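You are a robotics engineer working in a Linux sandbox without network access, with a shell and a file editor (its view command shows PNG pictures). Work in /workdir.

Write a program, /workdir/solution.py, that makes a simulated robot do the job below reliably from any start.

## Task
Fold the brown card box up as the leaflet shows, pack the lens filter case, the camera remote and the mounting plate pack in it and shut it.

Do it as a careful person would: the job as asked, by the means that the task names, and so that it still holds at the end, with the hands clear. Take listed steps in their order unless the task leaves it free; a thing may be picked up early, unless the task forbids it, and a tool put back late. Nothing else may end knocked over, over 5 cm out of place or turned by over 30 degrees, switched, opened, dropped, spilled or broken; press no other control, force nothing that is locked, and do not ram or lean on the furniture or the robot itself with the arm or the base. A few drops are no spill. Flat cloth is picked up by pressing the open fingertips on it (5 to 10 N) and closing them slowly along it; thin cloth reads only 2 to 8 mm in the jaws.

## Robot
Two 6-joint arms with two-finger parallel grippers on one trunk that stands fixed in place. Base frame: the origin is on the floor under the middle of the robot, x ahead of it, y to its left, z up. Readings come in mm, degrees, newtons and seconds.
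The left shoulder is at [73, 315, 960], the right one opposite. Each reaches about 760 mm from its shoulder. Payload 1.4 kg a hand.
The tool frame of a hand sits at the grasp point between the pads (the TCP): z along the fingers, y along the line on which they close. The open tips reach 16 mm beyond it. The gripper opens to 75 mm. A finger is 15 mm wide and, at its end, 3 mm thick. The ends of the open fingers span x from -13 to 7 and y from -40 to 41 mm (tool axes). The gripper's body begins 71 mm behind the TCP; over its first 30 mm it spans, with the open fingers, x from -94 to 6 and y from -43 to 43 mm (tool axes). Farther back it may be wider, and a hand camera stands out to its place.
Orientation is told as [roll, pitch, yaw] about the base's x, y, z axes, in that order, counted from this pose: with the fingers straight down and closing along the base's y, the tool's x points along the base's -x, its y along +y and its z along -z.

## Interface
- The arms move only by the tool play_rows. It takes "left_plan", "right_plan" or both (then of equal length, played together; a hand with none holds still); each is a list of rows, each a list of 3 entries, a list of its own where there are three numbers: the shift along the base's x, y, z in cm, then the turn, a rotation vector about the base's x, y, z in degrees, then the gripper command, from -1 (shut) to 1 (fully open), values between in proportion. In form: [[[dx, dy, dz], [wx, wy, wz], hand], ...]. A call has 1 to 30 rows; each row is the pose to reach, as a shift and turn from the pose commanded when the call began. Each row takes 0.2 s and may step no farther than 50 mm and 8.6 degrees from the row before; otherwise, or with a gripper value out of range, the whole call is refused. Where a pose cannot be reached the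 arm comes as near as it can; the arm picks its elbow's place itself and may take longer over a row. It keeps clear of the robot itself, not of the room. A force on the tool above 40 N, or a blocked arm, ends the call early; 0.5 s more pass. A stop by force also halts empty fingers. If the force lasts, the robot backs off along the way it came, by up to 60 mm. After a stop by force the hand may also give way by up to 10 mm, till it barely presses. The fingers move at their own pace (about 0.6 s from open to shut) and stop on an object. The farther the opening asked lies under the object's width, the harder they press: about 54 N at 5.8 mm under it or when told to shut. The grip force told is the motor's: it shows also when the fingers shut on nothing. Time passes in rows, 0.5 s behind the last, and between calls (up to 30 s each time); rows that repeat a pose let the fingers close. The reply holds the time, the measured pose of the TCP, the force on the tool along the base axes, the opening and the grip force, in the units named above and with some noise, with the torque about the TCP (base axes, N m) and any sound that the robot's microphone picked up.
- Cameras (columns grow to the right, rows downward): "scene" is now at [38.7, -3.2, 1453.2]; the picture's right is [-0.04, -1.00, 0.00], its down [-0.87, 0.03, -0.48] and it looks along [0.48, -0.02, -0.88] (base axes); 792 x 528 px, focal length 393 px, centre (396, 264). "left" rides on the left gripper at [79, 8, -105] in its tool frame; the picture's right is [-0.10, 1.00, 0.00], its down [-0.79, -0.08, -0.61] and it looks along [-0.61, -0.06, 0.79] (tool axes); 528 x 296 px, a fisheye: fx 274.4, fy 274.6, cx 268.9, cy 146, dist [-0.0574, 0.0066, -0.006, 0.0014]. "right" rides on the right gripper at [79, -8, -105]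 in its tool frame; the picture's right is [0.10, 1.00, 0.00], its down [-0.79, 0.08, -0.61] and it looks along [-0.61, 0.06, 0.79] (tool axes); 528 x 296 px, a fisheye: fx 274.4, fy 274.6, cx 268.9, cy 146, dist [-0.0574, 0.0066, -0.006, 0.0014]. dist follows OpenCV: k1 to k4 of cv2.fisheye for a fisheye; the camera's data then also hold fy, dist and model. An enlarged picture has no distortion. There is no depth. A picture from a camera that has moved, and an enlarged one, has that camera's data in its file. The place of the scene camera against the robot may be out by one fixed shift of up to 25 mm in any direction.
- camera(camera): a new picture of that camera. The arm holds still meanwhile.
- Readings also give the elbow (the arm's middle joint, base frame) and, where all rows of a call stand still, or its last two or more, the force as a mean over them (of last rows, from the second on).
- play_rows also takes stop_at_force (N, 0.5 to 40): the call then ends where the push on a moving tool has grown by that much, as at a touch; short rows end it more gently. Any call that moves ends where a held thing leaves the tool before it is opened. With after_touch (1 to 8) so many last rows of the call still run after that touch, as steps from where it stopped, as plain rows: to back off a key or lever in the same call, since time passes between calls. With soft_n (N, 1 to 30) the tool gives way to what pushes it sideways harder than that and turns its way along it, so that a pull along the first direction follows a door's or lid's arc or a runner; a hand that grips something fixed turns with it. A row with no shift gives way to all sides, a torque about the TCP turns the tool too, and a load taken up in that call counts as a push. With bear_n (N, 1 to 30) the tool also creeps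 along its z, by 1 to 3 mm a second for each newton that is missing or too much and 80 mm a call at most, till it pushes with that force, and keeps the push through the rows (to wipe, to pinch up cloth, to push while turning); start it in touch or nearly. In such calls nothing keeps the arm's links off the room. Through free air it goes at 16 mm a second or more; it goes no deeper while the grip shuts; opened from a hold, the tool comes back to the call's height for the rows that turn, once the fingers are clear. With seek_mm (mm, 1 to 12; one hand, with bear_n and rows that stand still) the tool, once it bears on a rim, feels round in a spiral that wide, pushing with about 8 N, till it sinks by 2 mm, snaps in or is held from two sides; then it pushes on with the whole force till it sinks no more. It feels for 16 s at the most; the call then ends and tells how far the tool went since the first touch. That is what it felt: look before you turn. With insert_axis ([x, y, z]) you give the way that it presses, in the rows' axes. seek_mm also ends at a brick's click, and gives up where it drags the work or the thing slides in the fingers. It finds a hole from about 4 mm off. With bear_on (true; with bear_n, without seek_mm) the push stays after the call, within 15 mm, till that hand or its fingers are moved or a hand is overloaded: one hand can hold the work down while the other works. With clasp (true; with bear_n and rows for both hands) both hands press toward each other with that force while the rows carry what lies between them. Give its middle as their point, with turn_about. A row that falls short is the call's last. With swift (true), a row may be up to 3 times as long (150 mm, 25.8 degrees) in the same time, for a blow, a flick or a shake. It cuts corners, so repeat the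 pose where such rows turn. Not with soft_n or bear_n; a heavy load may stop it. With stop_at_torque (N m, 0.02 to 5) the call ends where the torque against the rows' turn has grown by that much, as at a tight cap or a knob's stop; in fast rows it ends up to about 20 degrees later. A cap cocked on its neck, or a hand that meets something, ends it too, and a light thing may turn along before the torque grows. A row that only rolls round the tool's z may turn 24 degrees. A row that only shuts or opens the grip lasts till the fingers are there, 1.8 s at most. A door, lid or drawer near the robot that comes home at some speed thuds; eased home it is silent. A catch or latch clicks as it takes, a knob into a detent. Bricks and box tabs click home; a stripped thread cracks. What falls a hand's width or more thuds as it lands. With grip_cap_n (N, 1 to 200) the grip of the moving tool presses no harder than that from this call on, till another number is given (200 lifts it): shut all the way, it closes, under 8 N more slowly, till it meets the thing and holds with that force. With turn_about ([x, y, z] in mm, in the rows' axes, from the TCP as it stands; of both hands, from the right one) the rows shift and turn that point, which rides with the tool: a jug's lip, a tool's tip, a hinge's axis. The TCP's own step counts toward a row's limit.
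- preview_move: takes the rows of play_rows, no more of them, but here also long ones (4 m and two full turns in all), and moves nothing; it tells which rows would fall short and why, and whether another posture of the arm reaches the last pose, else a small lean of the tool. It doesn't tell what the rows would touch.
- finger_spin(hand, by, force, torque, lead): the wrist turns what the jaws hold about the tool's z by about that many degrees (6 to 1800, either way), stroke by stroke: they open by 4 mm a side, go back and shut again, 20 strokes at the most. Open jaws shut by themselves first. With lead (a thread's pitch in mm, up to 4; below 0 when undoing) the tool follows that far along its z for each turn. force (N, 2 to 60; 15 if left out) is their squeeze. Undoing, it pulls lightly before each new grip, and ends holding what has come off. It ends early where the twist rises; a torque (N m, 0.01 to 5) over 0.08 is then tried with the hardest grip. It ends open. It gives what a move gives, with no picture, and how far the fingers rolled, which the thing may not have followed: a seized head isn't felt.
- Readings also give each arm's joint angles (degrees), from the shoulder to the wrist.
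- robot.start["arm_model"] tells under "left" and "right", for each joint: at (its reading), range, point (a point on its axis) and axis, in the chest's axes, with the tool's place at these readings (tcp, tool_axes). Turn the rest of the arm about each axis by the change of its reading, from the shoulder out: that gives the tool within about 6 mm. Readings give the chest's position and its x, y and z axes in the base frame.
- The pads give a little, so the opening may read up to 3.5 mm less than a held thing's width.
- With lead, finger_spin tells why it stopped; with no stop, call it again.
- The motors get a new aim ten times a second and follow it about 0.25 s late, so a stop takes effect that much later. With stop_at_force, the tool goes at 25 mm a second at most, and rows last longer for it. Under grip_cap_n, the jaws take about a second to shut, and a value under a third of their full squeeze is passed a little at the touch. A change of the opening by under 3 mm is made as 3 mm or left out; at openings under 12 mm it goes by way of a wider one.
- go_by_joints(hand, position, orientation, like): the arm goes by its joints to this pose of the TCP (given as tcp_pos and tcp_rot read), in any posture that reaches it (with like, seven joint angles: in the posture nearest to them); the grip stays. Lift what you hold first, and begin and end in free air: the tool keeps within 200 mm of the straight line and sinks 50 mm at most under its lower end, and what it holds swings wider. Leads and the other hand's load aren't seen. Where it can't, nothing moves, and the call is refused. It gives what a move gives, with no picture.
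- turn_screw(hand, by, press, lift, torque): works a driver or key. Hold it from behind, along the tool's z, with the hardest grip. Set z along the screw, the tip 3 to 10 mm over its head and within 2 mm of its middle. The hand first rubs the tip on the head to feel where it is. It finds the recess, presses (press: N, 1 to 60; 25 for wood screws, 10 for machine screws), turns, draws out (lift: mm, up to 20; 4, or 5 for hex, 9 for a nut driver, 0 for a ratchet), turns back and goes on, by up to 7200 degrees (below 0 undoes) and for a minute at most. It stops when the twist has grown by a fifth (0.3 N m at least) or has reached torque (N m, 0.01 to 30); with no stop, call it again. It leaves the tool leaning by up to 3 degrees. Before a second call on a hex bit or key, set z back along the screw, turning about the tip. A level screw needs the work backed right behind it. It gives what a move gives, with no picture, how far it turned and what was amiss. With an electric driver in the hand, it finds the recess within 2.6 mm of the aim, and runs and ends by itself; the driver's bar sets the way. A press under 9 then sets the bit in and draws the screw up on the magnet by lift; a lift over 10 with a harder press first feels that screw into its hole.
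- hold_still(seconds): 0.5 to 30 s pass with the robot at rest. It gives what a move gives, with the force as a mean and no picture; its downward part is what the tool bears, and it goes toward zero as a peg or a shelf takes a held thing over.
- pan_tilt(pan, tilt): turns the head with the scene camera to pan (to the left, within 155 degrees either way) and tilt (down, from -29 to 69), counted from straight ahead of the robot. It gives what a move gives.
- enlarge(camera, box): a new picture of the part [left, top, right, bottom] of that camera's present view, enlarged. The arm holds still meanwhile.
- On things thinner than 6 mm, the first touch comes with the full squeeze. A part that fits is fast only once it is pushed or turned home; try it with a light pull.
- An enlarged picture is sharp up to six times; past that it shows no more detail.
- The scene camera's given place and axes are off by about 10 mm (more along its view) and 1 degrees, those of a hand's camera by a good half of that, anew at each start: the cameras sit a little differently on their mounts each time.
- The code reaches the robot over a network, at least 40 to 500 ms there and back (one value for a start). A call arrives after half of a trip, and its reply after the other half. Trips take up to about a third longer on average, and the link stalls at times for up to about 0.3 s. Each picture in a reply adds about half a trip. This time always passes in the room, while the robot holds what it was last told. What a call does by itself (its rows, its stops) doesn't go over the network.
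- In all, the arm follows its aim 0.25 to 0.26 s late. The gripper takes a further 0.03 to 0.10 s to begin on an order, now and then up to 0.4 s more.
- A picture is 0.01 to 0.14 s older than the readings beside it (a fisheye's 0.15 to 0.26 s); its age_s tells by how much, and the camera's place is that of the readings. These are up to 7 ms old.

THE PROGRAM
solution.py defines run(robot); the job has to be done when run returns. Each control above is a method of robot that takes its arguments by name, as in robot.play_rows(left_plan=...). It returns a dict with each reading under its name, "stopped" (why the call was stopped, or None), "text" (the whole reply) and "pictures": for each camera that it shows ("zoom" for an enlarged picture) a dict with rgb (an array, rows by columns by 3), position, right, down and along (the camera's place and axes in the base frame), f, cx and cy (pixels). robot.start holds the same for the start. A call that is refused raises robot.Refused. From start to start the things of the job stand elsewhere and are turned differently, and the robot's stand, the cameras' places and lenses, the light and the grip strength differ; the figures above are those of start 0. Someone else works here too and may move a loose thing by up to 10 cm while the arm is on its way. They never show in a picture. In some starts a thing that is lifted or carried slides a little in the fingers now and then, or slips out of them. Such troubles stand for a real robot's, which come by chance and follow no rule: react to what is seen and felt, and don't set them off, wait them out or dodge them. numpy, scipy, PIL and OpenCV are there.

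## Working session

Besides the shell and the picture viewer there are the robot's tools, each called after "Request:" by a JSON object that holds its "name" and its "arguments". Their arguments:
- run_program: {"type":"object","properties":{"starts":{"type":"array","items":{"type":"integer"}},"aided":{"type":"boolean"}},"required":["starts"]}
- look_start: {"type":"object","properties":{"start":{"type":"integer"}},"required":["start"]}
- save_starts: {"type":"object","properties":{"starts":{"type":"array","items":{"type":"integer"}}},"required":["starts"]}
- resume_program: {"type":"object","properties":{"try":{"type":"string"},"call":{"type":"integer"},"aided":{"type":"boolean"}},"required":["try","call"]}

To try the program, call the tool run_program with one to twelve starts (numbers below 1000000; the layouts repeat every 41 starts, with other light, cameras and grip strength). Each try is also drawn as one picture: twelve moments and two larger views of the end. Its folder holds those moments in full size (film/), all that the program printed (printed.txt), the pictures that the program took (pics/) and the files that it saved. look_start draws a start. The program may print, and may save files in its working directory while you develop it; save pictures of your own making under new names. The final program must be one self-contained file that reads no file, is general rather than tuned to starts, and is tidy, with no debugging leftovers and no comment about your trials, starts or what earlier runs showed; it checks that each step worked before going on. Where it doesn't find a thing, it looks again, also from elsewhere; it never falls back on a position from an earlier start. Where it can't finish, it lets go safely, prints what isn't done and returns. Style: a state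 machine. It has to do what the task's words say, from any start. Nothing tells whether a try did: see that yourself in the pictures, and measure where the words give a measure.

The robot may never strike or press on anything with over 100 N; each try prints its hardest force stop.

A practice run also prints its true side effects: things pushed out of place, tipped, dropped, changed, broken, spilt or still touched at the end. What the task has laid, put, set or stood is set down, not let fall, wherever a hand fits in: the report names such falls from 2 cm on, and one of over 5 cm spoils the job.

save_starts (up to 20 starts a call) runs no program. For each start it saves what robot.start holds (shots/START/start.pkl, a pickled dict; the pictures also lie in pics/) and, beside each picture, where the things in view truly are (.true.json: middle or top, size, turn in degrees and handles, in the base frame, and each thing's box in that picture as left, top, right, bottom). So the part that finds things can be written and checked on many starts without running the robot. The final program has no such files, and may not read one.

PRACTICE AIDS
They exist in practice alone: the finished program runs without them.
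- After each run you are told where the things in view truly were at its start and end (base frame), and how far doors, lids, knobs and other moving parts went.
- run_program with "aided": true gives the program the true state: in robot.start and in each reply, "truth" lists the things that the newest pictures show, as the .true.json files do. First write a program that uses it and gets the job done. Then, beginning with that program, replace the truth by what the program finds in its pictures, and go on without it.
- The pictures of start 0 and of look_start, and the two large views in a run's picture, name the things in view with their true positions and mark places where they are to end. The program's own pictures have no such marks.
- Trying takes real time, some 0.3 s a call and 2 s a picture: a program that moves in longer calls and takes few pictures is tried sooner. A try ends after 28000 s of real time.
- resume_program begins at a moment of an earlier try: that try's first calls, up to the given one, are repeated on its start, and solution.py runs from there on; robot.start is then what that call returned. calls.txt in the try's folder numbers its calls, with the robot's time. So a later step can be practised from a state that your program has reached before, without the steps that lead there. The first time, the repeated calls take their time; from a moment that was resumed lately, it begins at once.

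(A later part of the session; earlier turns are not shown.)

```bash
cd /workdir; cat tools/mk; cat dev/lib1.py
```

```text
#!/bin/bash
cd /workdir; cat dev/lib1.py dev/fold2.py dev/fold4.py dev/fold5.py dev/fold6.py dev/fold7.py dev/fold8.py dev/fold9.py "$@" > solution.py; python3 -m py_compile solution.py
import numpy as np, cv2, pickle
from scipy.spatial.transform import Rotation as Rot
np.set_printoptions(precision=1,suppress=True,linewidth=200)
LOG=open('log.txt','w')
def log(*a):
    print(*['%.1f'%x if isinstance(x,(float,np.floating)) else x for x in a],file=LOG,flush=True)
R0=np.diag([-1.,1,-1]); TZ=740.
def A(*x): return np.array(x,float)
UP=A(0,0,1)
def rpy(r,p,y): return Rot.from_euler('xyz',[r,p,y],degrees=True).as_matrix()@R0
def torpy(R): return Rot.from_matrix(R@R0).as_euler('xyz',degrees=True)
def unit(v): v=np.array(v,float); return v/np.linalg.norm(v)
def rot(ax,deg): return Rot.from_rotvec(unit(ax)*np.radians(deg)).as_matrix()
def sind(x): return np.sin(np.radians(x))
def cosd(x): return np.cos(np.radians(x))
def atand(y,x): return np.degrees(np.arctan2(y,x))
def frame(z,x):
    z=unit(z); x=unit(np.array(x,float)-z*(z@x)); return np.stack([x,np.cross(z,x),z],1)
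def ik(h,p,R):
    W=np.array(p)-166.3*R[:,2]-44*R[:,0]-A(60,300 if h=='left' else -300,960)
    j1=np.arctan2(W[1],W[0]); Q=rot([0,0,1],-np.degrees(j1))@R
    z=Q[:,2]; j5=np.arcsin(np.clip(z[1],-1,1)); pitch=np.arctan2(-z[2],z[0])
    u=A(np.cos(pitch),0,-np.sin(pitch)); x0=A(-np.sin(pitch),0,-np.cos(pitch))
    j6=np.arctan2(Q[:,0]@np.cross(z,x0),Q[:,0]@x0)
    r=np.hypot(W[0],W[1])-20-74*u[0]; zz=W[2]-74*u[2]; D=np.hypot(r,zz); L1,L2=264,np.hypot(245,60)
    reach=L1+L2-D; D=min(D,L1+L2-1e-6)
    up=np.arctan2(zz,r)+np.arccos((L1**2+D*D-L2**2)/(2*L1*D)); fo=np.arctan2(zz,r)-np.arccos((L2**2+D*D-L1**2)/(2*L2*D))-np.arctan2(60,245)
    j2=90-np.degrees(up); j3=90-np.degrees(fo)-j2; j4=np.degrees(pitch+fo)
    q=A(np.degrees(j1),j2,j3,j4,np.degrees(j5),np.degrees(j6))
    return q,min(reach,88-abs(q[3]),88-abs(q[4]),118-abs(q[5]),175-j3)
KP=A(80,80,80,10,10,10)
def chain(h,q):
    o=A(60,300 if h=='left' else -300,960); P=[];X=[]
    M=rot([0,0,1],q[0]); P.append(o);X.append(A(0,0,1))
    p=o+M@A(20,0,0); y=M[:,1]; P.append(p);X.append(y)
    M=M@rot([0,1,0],q[1]); p=p+M@A(0,0,264); P.append(p);X.append(y)
    M=M@rot([0,1,0],q[2]-90); p=p+M@A(245,0,60); P.append(p);X.append(y)
    M=M@rot([0,1,0],q[3]); p=p+M@A(74,0,0); P.append(p);X.append(M[:,2])
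    M=M@rot([0,0,1],q[4]); P.append(p);X.append(M[:,0])
    M=M@rot([1,0,0],q[5]); R=M@np.array([[0,0,1.],[0,1,0],[-1,0,0]])
    return np.array(P),np.array(X),p+R@A(44,0,166.3),R
def loaded(h,p,R,F,at,M=None):
    """pose to command so that the tool, held at (p,R), pushes with F at the point `at` and twists with M"""
    q=ik(h,p,R)[0]; P,X,p0,R0_=chain(h,q)
    tau=np.cross(X,at-P)@F/1000+(0 if M is None else X@M)
    _,_,p1,R1=chain(h,q+np.degrees(tau/KP))
    return p+p1-p0,R1@R0_.T@R
TIP=A(0,0,16)
def grip(w): return float(np.clip(w/37.5-1,-1,1))
def aim(h,pt,R,w=None,tp=TIP,F=None,at=None,M=None):
    p=pt-R@tp
    if F is not None: p,R=loaded(h,p,R,np.array(F,float),pt if at is None else at,M)
    return (p,R,None if w is None else grip(w))
class Rig:
    def __init__(s,robot):
        s.r=robot; s.last=robot.start; s.n=0; s.T={}; s.note(robot.start)
        s.cmd={h:[s.pos(h),s.R(h),-1 if s.last[h+'_grasp_force']>4 else grip(s.w(h))] for h in('left','right')}
    def note(s,r):
        s.fresh=set()
        for t in r.get('truth',[]):
            n=t['name'].replace('brown card box','').strip() or 'box'; s.T[n]=t; s.fresh.add(n)
    def pos(s,h): return np.array(s.last[h+'_tcp_pos'],float)
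    def R(s,h): return rpy(*s.last[h+'_tcp_rot'])
    def F(s,h): return np.array(s.last[h+'_ft_force'],float)
    def Tq(s,h): return np.array(s.last[h+'_ft_torque'],float)
    def w(s,h): return s.last[h+'_opening']
    def pt(s,h,tp=TIP): return s.pos(h)+s.R(h)@tp
    def call(s,name,**k):
        r=getattr(s.r,name)(**k); s.n+=1
        if 'left_tcp_pos' in r: s.last=r
        s.note(r)
        for l in r['text'].split('\n'):
            if not l.startswith(('clock','left_','right_','chest','head pan','taken','stops so far')) and 'joints allow' not in l and 'times; it has' not in l: log('  !',s.n,l[:260])
        return r
    def joints(s,h,pose):
        p,R=pose[:2]
        r=s.call('go_by_joints',hand=h,position=[float(x) for x in p],orientation=[float(x) for x in torpy(R)])
        s.cmd[h][0]=np.array(p,float); s.cmd[h][1]=R
    def move(s,step=30,turn=7,hold=0,**k):
        W={h:k.pop(h) for h in('left','right') if h in k}
        n=max(len(w) for w in W.values())
        cur={h:list(s.cmd[h]) for h in W}; rows={h:[] for h in W}
        for i in range(n):
            nx={}; m=1
            for h,w in W.items():
                t=list(w[min(i,len(w)-1)])+[None]*2
                t=[cur[h][j] if t[j] is None else t[j] for j in range(3)]; t[0]=np.array(t[0],float); nx[h]=t
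                m=max(m,int(np.ceil(np.linalg.norm(t[0]-cur[h][0])/step-1e-6)),int(np.ceil(np.degrees(Rot.from_matrix(t[1]@cur[h][1].T).magnitude())/turn-1e-6)))
            for h in W:
                rv=Rot.from_matrix(nx[h][1]@cur[h][1].T).as_rotvec()
                for j in range(1,m+1):
                    f=j/m; rows[h].append([cur[h][0]+(nx[h][0]-cur[h][0])*f,Rot.from_rotvec(rv*f).as_matrix()@cur[h][1],nx[h][2]])
                cur[h]=nx[h]
        for h in W: rows[h]+=[rows[h][-1]]*hold
        N=len(rows[h])
        for a in range(0,N,30):
            kw={}
            for h in W:
                p0,Rc,_=s.cmd[h]
                kw[h+'_plan']=[[((p-p0)/10).tolist(),np.degrees(Rot.from_matrix(R@Rc.T).as_rotvec()).tolist(),float(g)] for p,R,g in rows[h][a:a+30]]
            r=s.call('play_rows',**kw,**k)
            if r['stopped'] or 'out of reach' in r['text']:
                for h in W: s.cmd[h]=[s.pos(h),s.R(h),rows[h][a][2]]
                return False
            for h in W: s.cmd[h]=list(rows[h][a:a+30][-1])
        return True
    def servo(s,h,pose,tol=1.5,n=3):
        p,R=pose[:2]
        for i in range(n):
            e=p-s.pos(h)
            if np.linalg.norm(e)<tol: break
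            s.move(**{h:[(s.cmd[h][0]+e,R@s.R(h).T@s.cmd[h][1])]})
        return s.cmd[h][0]-p
    def zoom(s,P,w):
        if not hasattr(s,'scene'): s.scene=s.call('camera',camera='scene')['pictures']['scene']
        p=s.scene; d=np.array(P)-p['position']; z=d@p['along']
        u,v=p['cx']+p['f']*d@p['right']/z,p['cy']+p['f']*d@p['down']/z
        hw=w/2*p['f']/z
        return s.call('enlarge',camera='scene',box=[int(u-hw),int(v-hw*2/3),int(u+hw),int(v+hw*2/3)])
    def angles(s):
        return ' '.join(''.join(w[0] for w in n.split())+('=' if n in s.fresh else '~')+'%.0f'%t['now'] for n,t in sorted(s.T.items()) if 'now' in t and abs(t['now'])>.5)
    def tb(s):
        t=s.T['box']; return '%s%s y%d t%d'%('' if 'box' in s.fresh else '~',t['centre'][:2],(t['yaw']+360)%360-180,t['tilt'])
    def box(s):
        t=s.T['box']; return Box(t['centre'],(t['yaw']+360)%360-180)
class Box:
    def __init__(s,c,yaw): s.c=A(c[0],c[1],TZ); s.yaw=yaw; s.M=rot([0,0,1],yaw)
    def P(s,a,b,z): return s.c+s.M@A(a,b,z)
    def V(s,a,b,z): return s.M@A(a,b,z)
    def of(s,p): return s.M.T@(p-s.c)
def handR(inw,phi,beta,cam):
    t=np.cross(UP,inw)*cam
    return frame(-(UP*cosd(phi)+inw*sind(phi))*cosd(beta)-t*sind(beta),t)
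PARK={'left':(A(250,480,1000),rpy(0,0,0),1),'right':(A(250,-480,1000),rpy(0,0,0),1)}
def drag(g,B,T):
    pts={'left':(-20,110),'right':(-20,-200)}
    R={'left':handR(A(1,0,0),0,20,1),'right':handR(A(1,0,0),0,20,-1)}
    def at(X,z,F=None): return {h:[aim(h,X.P(*pts[h],z),R[h],0,F=F)] for h in pts}
    for h in pts: g.joints(h,at(B,60)[h][0])
    g.move(**at(B,12),hold=2)
    g.move(**at(B,3,(0,0,-4)),step=10)
    g.move(**at(T,3,(0,0,-4)),step=15)
    g.move(**at(T,12),step=5); g.move(**at(T,80))
    log('drag',g.tb())
```

```bash
cd /workdir; cat dev/fold2.py dev/fold4.py dev/fold5.py dev/fold7.py
```

```text
class Crease:
    def __init__(s,g,h,c,inw,L,beta,cam,name):
        s.g,s.h,s.c,s.inw,s.L,s.beta,s.cam,s.name=g,h,c,inw,L,beta,cam,name
        s.t=np.cross(UP,inw); s.sy=np.sign(handR(inw,0,beta,cam)[:,1]@inw); s.bias=A(0,0,0); s.lev=0
    def f1(s,w): return A(0,s.sy*w/2,16)
    def phi(s): return np.degrees(np.arcsin(-s.sy*s.g.R(s.h)[2,1]))
    def loc(s,p): return A((p-s.c)@s.inw,(p-s.c)@s.t,p[2]-TZ)
    def at(s,u,z): return s.c+s.inw*u+UP*z
    def st(s,tag):
        g,h=s.g,s.h; w=g.w(h)
        log(g.n,tag,s.loc(g.pt(h,s.f1(w))),s.loc(g.pt(h,s.f1(-w))),'phi',s.phi(),'w',w,'gf',g.last[h+'_grasp_force'],'F',A(g.F(h)@s.inw,g.F(h)@s.t,g.F(h)[2]),'T %.2f'%(g.Tq(h)@s.t),g.tb(),g.angles())
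    def pose(s,u,z,ph,y,gw,P=0,x=0,Fu=0):
        """tool point y (inward of the middle) at (u,z); press P at u=x"""
        return aim(s.h,s.at(u,z)+s.bias,handR(s.inw,ph+s.lev,s.beta,s.cam),gw,s.f1(2*y),s.inw*Fu-UP*P,s.at(x,0))
    def go(s,*poses,**k): return s.g.move(**{s.h:list(poses)},**k)
    def arc(s,th,ph,hh,P,under=4,M=.35):
        r=th-ph; w=hh*cosd(r)/sind(r)+3/sind(r)
        return s.pose(-s.L*cosd(th)-hh*sind(ph),s.L*sind(th)+1.5-hh*cosd(ph),ph,-w/2,max(0,w-under) if r<85 else 0,P,min(150,M*1000/max(P,1)) if P else 0)
    def raise_(s,th0,th1,ph1,hold=0):
        L=s.L; u2=-L*cosd(th0); z=4 if th0<30 else min(L*sind(th0)-25,15); hh=L*sind(th0)-z+1.5
        w=min(75,L*cosd(th0)+30)
        s.g.joints(s.h,s.pose(u2-10,90,0,-w/2,w))
        s.go(s.pose(u2-10,90,0,-w/2,w),hold=1)
        s.go(s.pose(u2-10,z+8,0,-w/2,w),hold=1); s.st('down')
        s.go(s.pose(u2-10,z,0,-w/2,w,3,u2+w/2)); s.st('down')
        n=8; k=np.linspace(0,1,n+1)
        ps=[s.arc(th0+(th1-th0)*f,ph1*min(1,f*1.2),hh,8,M=.35*min(1,f*3)) for f in k]
        s.go(ps[0],hold=2,grip_cap_n=35); s.st('pinch')
        s.go(*ps[1:5]); s.st('half')
        s.go(*ps[5:],hold=1+hold); s.st('top')
        b=s.arc(th1-25,max(0,ph1-25),hh,3,M=0)
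        s.go(b); s.st('ease')
        s.go((None,None,grip(60)),hold=2); s.st('open')
        s.go(s.pose(-15,100,0,0,60)); s.g.call('camera',camera=s.h); s.st('free')
def drag(g,B,T):
    pts={'left':(-20,110),'right':(-20,-200)}
    R={'left':handR(A(1,0,0),0,20,1),'right':handR(A(1,0,0),0,20,-1)}
    def at(X,z,P=0,fr=0):
        out={}
        for h in pts:
            d=T.P(*pts[h],0)-B.P(*pts[h],0); d=d/max(np.linalg.norm(d),15)
            out[h]=[aim(h,X.P(*pts[h],z),R[h],0,F=-UP*P+d*fr)]
        return out
    for h in pts: g.joints(h,at(B,60)[h][0])
    g.move(**at(B,12),hold=1)
    g.move(**at(B,3,5),step=10)
    g.move(**at(T,3,5,2.3),step=15)
    g.move(**at(T,3,3),step=15)
    g.move(**at(T,12),step=8); g.move(**at(T,80))
    log('drag',g.tb())
def place(g,T):
    for i in range(4):
        B=g.box()
        if np.linalg.norm(B.c-T.c)<12 and abs(B.yaw-T.yaw)<3: break
        drag(g,B,T)
def cop(s):
    g=s.g; return -(g.Tq(s.h)@s.t+.016*g.F(s.h)@s.inw)/g.F(s.h)[2]*1000
def pry(s,P=15,cap=15,Fu=1.5,top=36,turn=4):
    g=s.g; L=s.L; s.bias=A(0,0,0); s.lev=0
    w=min(75,L+24); d=(w-L)/2+1
    g.joints(s.h,s.pose(d,70,-2,w/2,w))
    s.go(s.pose(d,13,-2,w/2,w),hold=1)
    s.bias=g.servo(s.h,s.pose(d,13,-2,w/2,w),n=2)
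    ph=-3.
    s.go(s.pose(d,3,ph,w/2,w,2,d-w/2),s.pose(d,3,ph,w/2,w,P,d-w/2),step=12)
    def level(u,w,n,ph):
        gain=.07; last=0
        for i in range(n):
            x=cop(s)
            if -14<x<8: break
            if x*last<0: gain*=.6
            last=x; ph+=(-3-x)*gain
            s.go(s.pose(u,3,ph,w/2,w,P,u-w/2))
        s.st('level %d %.0f'%(i,cop(s)))
        return ph
    ph=level(d,w,5,ph)
    u=(d+4)/2; w=L+4
    s.go(s.pose(u,3,ph,w/2,w,P,u-w/2),grip_cap_n=30,hold=2)
    ph=level(u,w,3,ph)
    s.lev=ph; u=2
    s.go(s.pose(u,3,1,w/2,L+.5,P,u-15,Fu),s.pose(u,3,5,w/2,L+.5,P,u,Fu),s.pose(u,3,9,w/2,L+.5,P,u+8,Fu),s.pose(u,3,top,w/2,L-3,P,u+18,Fu),turn=turn,grip_cap_n=cap); s.st('top')
    held=g.last[s.h+'_grasp_force']>4; th=g.T[s.name]['now']
    s.go(s.pose(u,3,top-8,w/2,75,6,u),s.pose(u,11,10,37.5,75),s.pose(u,70,0,37.5,75),step=20,turn=6); s.st('free')
    return held,int(th)
PANELS=(('right side',(-91.6,-30),(1,0),59,30,-1),('left side',(91.6,-40),(-1,0),59,30,1),('left lid wing',(87,-255),(-1,0),47,0,1),('right lid wing',(-87,-255),(1,0),47,0,-1),('lid flap',(0,-323.7),(0,1),50,0,1))
def crease(g,name,h='right'):
    _,pt,inw,L,beta,cam=[p for p in PANELS if p[0]==name][0]; B=g.box()
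    return Crease(g,h,B.P(*pt,0),B.V(*inw,0),L,beta,cam,name)
def pry(s,P=20,Fu=3,stages=((4,8),(12,10),(21,12),(30,13),(38,14))):
    g=s.g; L=s.L; s.bias=A(0,0,0); s.lev=0
    w=min(75,L+22); d=(w-L)/2+(2 if L<60 else 0); c=d-w/2
    g.joints(s.h,s.pose(c,70,-2,0,w))
    s.go(s.pose(c,15,-2,0,w),hold=1,grip_cap_n=200)
    s.bias=g.servo(s.h,s.pose(c,15,-2,0,w),n=2)
    ph=-3.
    s.go(s.pose(c,1.5,ph,0,w,2,c),s.pose(c,1.5,ph,0,w,P*.6,c),step=12)
    z=float(np.clip(s.loc(g.pt(s.h))[2],-10,10))
    gain=.07; last=0
    for i in range(5):
        s.go(s.pose(c,z,ph,0,w,P*.8,c))
        x=cop(s)
        if -26<x<4: break
        if x*last<0: gain*=.6
        last=x; ph+=(-11-x)*gain
    s.st('level %d %.0f'%(i,x))
    w=L+5
    s.go(s.pose(c,z,ph,0,w,P*.8,c),grip_cap_n=30); s.st('gap %.0f'%cop(s))
    s.lev=ph; c_=L-15; p0=0; tr=[]
    for ph,cap in stages:
        w=g.w(s.h); u,_,z=s.loc(g.pt(s.h,s.f1(w)))
        if p0==0: ps=[s.pose(u,z,0,w/2,c_,P,u-w/2),s.pose(u,z,0,w/2,c_,P,u-w/3,Fu/3),s.pose(u,z,1,w/2,c_,P,u-w/6,Fu*2/3)]
        else: ps=[]
        s.go(*ps,s.pose(u,z,ph,w/2,c_,P,u+min(ph,23)*13/P,Fu),turn=3,grip_cap_n=cap); s.st('r%d'%ph); p0=ph
        tr.append('%d/%d/%d'%(g.T[s.name]['now'],g.w(s.h)-L,g.last[s.h+'_grasp_force']))
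        if g.last[s.h+'_grasp_force']<2 and g.w(s.h)<L-8: break
    w=g.w(s.h)
    s.go(s.pose(u,z,ph*.8,w/2,75,5,u),s.pose(u,z+8,ph*.3,w/2,75),s.pose(u,70,0,37.5,75),step=20,turn=6); s.st('free')
    return ' '.join(tr),int(g.T[s.name]['now'])
def cop(s):
    g=s.g; return -(g.Tq(s.h)@s.t)/max(g.F(s.h)[2],3)*1000
def jac(h,q):
    P,X,p,R=chain(h,q); return np.hstack([np.cross(X,p-P)/1000,X]).T
def amp(h,q):
    Ji=np.linalg.pinv(jac(h,q).T); fr=A(.5,.9,.7,.12,.1,.05)
    return np.linalg.norm(np.abs(Ji[:3])@fr)
HINGE={'right side':((-91.6,0),(1,0),59,55),'left side':((91.6,0),(-1,0),59,55),'left lid wing':((87,-255),(-1,0),47,25),'right lid wing':((-87,-255),(1,0),47,25),'lid flap':((0,-323.7),(0,1),50,45),'inner wall':((0,157.4),(0,-1),58,20)}
def crease(g,name,hands=('left','right')):
    pt,inw,L,span=HINGE[name]; B=g.box(); inw=B.V(*inw,0); t=np.cross(UP,inw); o=[]
    for h in hands:
        for k in(-1,-.5,0,.5,1):
            c=B.P(*pt,0)+t*span*k
            for cam in(1,-1):
                for beta in(0,10,-10,20,-20,30,-30):
                    m=1e9;a=0
                    for phi,w,d in((-4,75,8),(18,62,3),(38,58,0),(36,25,45)):
                        R=handR(inw,phi,beta,cam); y=R[:,1]*np.sign(R[:,1]@inw)
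                        q,mm=ik(h,c+inw*d-y*w/2-16*R[:,2],R); m=min(m,mm)
                        if m<5: break
                        a=max(a,amp(h,q))
                    if m>=5: o.append((abs(beta)*.15+a+max(0,20-m)*.3+abs(k),h,k,cam,beta,a,m))
    _,h,k,cam,beta,a,m=min(o); log(name,h,k,cam,beta,a,m)
    other='left' if h=='right' else 'right'
    if np.linalg.norm(g.pos(other)-PARK[other][0])>40: g.joints(other,PARK[other])
    return Crease(g,h,B.P(*pt,0)+t*span*k,inw,L,beta,cam,name)
def reach(h,poses):
    m=1e9;a=0
    for p,R in poses:
        q,mm=ik(h,p,R); m=min(m,mm)
        if m<0: return m,99
        a=max(a,amp(h,q))
    return m,a
def crease(g,name,hands=('left','right'),keys=None,park=True):
    """keys: (phi,u,z) of the point between the tips"""
    pt,inw,L,span=HINGE[name]; B=g.box(); inw=B.V(*inw,0); t=np.cross(UP,inw); o=[]
    keys=keys or((-4,-30,0),(18,-26,10),(38,-23,18))
    for h in hands:
        for k in(-1,-.5,0,.5,1):
            c=B.P(*pt,0)+t*span*k
            for cam in(1,-1):
                for beta in(0,10,-10,20,-20,30,-30):
                    m,a=reach(h,[(c+inw*u+UP*z-16*handR(inw,phi,beta,cam)[:,2],handR(inw,phi,beta,cam)) for phi,u,z in keys])
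                    if m>=3: o.append((abs(beta)*.15+a+max(0,20-m)*.3+abs(k),h,k,cam,beta,a,m))
    if not o: return None
    _,h,k,cam,beta,a,m=min(o); log(name,h,k,cam,beta,a,m)
    other='left' if h=='right' else 'right'
    if park and np.linalg.norm(g.pos(other)-PARK[other][0])>40: g.joints(other,PARK[other])
    return Crease(g,h,B.P(*pt,0)+t*span*k,inw,L,beta,cam,name)
def grasp(s,th0):
    g=s.g; L=s.L; w=min(75,L*cosd(th0)+20); s.lev=0; s.bias=A(0,0,0)
    z=0 if th0<35 else L*sind(th0)-28; h=L*sind(th0)-z+1
    c=-L*cosd(th0)-13+w/2 if th0<75 else 0
    g.joints(s.h,s.pose(c,90,0,0,w))
    s.go(s.pose(c,z+15,0,0,w),hold=1,grip_cap_n=200)
    s.bias=g.servo(s.h,s.pose(c,z+15,0,0,w),n=1)
    s.go(s.pose(c,z+1.5,0,0,w,0 if z else 2,c),s.pose(c,z+1.5,0,0,w,0 if z else 6,c),step=12); s.st('down')
    ze=L-h-4
    s.go((None,None,grip(max(0,h/np.tan(np.radians(th0+15))))),*[s.pose(c*(1-f*f),z+1.5+(ze-z)*f,0,0,0,6,c*(1-f)) for f in(.1,.3,.55,.8,1)],hold=1); s.st('shut')
    return g.w(s.h)<8 and g.w(s.h)>1
def hinge(s):
    g=s.g; u,t,z=s.loc(g.pt(s.h)); ph=s.phi(); r=(z-1.5)/cosd(ph)
    return u-r*sind(ph),r
def roll(s,u0,r,ph,P=6,M=.3,w=0): return s.pose(u0+r*sind(ph),1.5+r*cosd(ph),ph,0,w,P,u0+M*1000/P if P else 0)
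def over(s,ph1,hold):
    g=s.g; u0,r=hinge(s); s.bias=A(0,0,0)
    s.go(*[roll(s,u0,r,ph) for ph in np.linspace(0,ph1,7)[1:]],hold=1); s.st('top')
    if hold: g.call('hold_still',seconds=hold)
    s.go(*[roll(s,u0,r,ph,2,0) for ph in np.linspace(ph1,ph1*.6-37,5)[1:]]); s.st('back')
    ph=s.phi()
    s.go((None,None,grip(30)),roll(s,u0,r+50,ph,0,w=30)); g.call('camera',camera=s.h); s.st('free')
def side(g,name,hold):
    for ph1 in(50,45,40,35):
        C=crease(g,name,keys=((0,-25,0),(0,0,38),(ph1,38*sind(ph1),38*cosd(ph1))))
        if C and abs(C.beta)<=20: break
    log('ph1',ph1)
    if grasp(C,g.T[name]['now']): over(C,ph1,hold)
def hold(g,h,a,b,P=10,lean=(0,0),F=(0,0),z=3):
    """press shut fingers on the blank at (a,b); lean: where the body leans to, box axes, degrees"""
    B=g.box(); pt=B.P(a,b,z); o=[]
    zt=unit(-UP-B.V(np.tan(np.radians(lean[0])),np.tan(np.radians(lean[1])),0))
    for yaw in range(0,360,15):
        R=frame(zt,B.V(cosd(yaw),sind(yaw),0)); m,am=reach(h,[(pt-16*zt,R)])
        if m>3: o.append((am+max(0,20-m)*.3+3*abs(sind(yaw)),yaw,R))
    _,yaw,R=min(o,key=lambda x:x[0])
    g.joints(h,aim(h,pt+UP*90,R,0))
    g.move(**{h:[aim(h,pt+UP*15,R,0)]},hold=1)
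    g.move(**{h:[aim(h,pt,R,0,F=-UP*2),aim(h,pt,R,0,F=-UP*P+B.V(*F,0))]},step=12)
    log('hold',h,yaw,B.of(g.pt(h)),g.F(h))
    return pt,R
def unhold(g,h,H):
    pt,R=H; g.move(**{h:[aim(h,pt+UP*10,R,0),aim(h,pt+UP*110,R,0)]},step=20)
def ear(g,h,sa,sb,peak=135,wait=5):
    B=g.box(); nm=('left' if sa>0 else 'right'); th=g.T[nm+' side']['now']; nm+=(' front ear' if sb>0 else ' back ear')
    e=B.V(sa*cosd(th),0,sind(th)); n=B.V(-sa*sind(th),0,cosd(th)); o=B.P(sa*91.6,sb*88.4,1.5); d0=B.V(0,sb,0)
    def pose(psi,up,cam,w=None,P=0):
        d=d0*cosd(psi)+n*sind(psi); return aim(h,o+e*up+d*35,frame(-e*cosd(cam[1])+d*sind(cam[1]),d*cam[0]),w,F=-UP*P)
    p0=g.T[nm]['now'] if nm in g.T else 0
    best=max((min(15,reach(h,[pose(p,u,cam)[:2] for p,u in((p0,95),(p0,35),(peak/2,35),(peak,35),(75,100))])[0])-abs(cam[1])*.3,cam) for cam in[(c,b) for c in(1,-1) for b in(0,10,-10,20,-20)]); cam=best[1]; log(nm,best)
    g.joints(h,pose(p0,95,cam))
    g.move(**{h:[pose(p0,75,cam,36)]},hold=1)
    g.move(**{h:[pose(p0,37,cam,36)]},hold=1)
    g.move(**{h:[pose(p0,37,cam,0)]},hold=1,grip_cap_n=200)
    def st(t):
        if t=='free': log(g.n,t,B.of(g.pt(h)),'w',g.w(h),'F',B.M.T@g.F(h),'Tz %.2f'%g.Tq(h)[2],g.tb(),g.angles())
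    st('grip')
    g.move(**{h:[pose(p,37,cam,0,2) for p in np.linspace(p0,peak,19)[1:]]},turn=8.4,hold=1); st('peak')
    if wait: g.call('hold_still',seconds=wait)
    r=(peak-14)*.64
    g.move(**{h:[pose(p,37,cam,0,0) for p in np.linspace(peak,r,8)[1:]]},turn=8.4); st('back')
    g.move(**{h:[(None,None,grip(24)),pose(r,100,cam,24)]}); st('free')

def carry(g,h,sa,T,b=0):
    B=g.box(); th=g.T[('left' if sa>0 else 'right')+' side']['now']
    def pose(X,up,v,w=None):
        e=X.V(sa*cosd(th),0,sind(th)); d=X.V(0,1,0)
        return aim(h,X.P(sa*91.6,b,1.5)+e*up,frame(-e*cosd(v[1])+d*sind(v[1]),d*v[0]),w)
    best=max((min(15,reach(h,[pose(X,u,v)[:2] for X in(B,T) for u in(35,100)])[0])-abs(v[1])*.3,v) for v in[(c,b) for c in(1,-1) for b in(0,15,-15,30,-30)]); v=best[1]; log('carry',best)
    g.joints(h,pose(B,100,v)); g.move(**{h:[pose(B,75,v,36),pose(B,37,v,36)]},hold=1); g.move(**{h:[pose(B,37,v,0)]},hold=1,grip_cap_n=200)
    g.move(**{h:[pose(Box(B.c+(T.c-B.c)*f,B.yaw+(T.yaw-B.yaw)*f),37,v,0) for f in np.linspace(0,1,7)[1:]]},step=20,turn=5,hold=1)
    g.move(**{h:[(None,None,grip(30)),pose(T,100,v,30)]}); log('carried',g.tb(),g.angles())
def park(g,*hs):
    for h in hs or PARK:
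        if np.linalg.norm(g.pos(h)-PARK[h][0])>30: g.joints(h,PARK[h])
def look(g,w=450):
    park(g); g.call('camera',camera='scene'); g.zoom(g.box().c,w); log('look',g.tb(),g.angles())
def ear(g,h,sa,sb,peak=135,wait=5):
    B=g.box(); nm=('left' if sa>0 else 'right'); th=g.T[nm+' side']['now']; nm+=(' front ear' if sb>0 else ' back ear')
    o=B.P(sa*91.6,sb*88.4,1.5); d0=B.V(0,sb,0)
    def pose(psi,up,v,w=None,P=0,free=False):
        cam,beta,t=v; e=B.V(sa*cosd(t),0,sind(t)); d=d0*cosd(psi)+B.V(-sa*sind(t),0,cosd(t))*sind(psi)
        R=frame(-e*cosd(beta)+d*sind(beta),d*cam)
        if free: psi=psi if psi>40 else psi/3; d=d0*cosd(psi)+B.V(-sa*sind(th),0,cosd(th))*sind(psi); return aim(h,o+B.V(sa*cosd(th),0,sind(th))*45+e*(up-45)+d*40,R,w)
        return aim(h,o+e*up+d*40,R,w,F=-UP*P)
    p0=20
    best=max((min(15,reach(h,[pose(p,u,v,free=u>40)[:2] for p,u in((p0,85),(p0,35),(peak/2,35),(peak,35),(75,85))])[0])-abs(v[1])*.3-abs(v[2]-85)*.3,v) for v in[(c,b,t) for c in(1,-1) for b in(0,10,-10,20,-20) for t in(78,85,92,99)]); v=best[1]; log(nm,best)
    g.joints(h,pose(p0,85,v,free=True))
    g.move(**{h:[pose(p0,80,v,36,free=True)]},hold=1)
    g.move(**{h:[pose(p0,37,v,36,free=True)]},hold=1)
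    g.move(**{h:[(None,None,-1),pose(p0,37,v,0)]},grip_cap_n=200)
    def st(t):
        if t=='free': log(g.n,t,B.of(g.pt(h)),'w',g.w(h),'F',B.M.T@g.F(h),'Tz %.2f'%g.Tq(h)[2],g.tb(),g.angles())
    st('grip')
    g.move(**{h:[pose(p,37,v,0,2) for p in np.linspace(p0,peak,19)[1:]]},turn=8.4,hold=1); st('peak')
    if wait: g.call('hold_still',seconds=wait)
    r=(peak-14)*.64
    g.move(**{h:[pose(p,37,v,0,0) for p in np.linspace(peak,r,8)[1:]]},turn=8.4); st('back')
    g.move(**{h:[(None,None,grip(28)),pose(r,85,v,28,free=True)]}); st('free')
```

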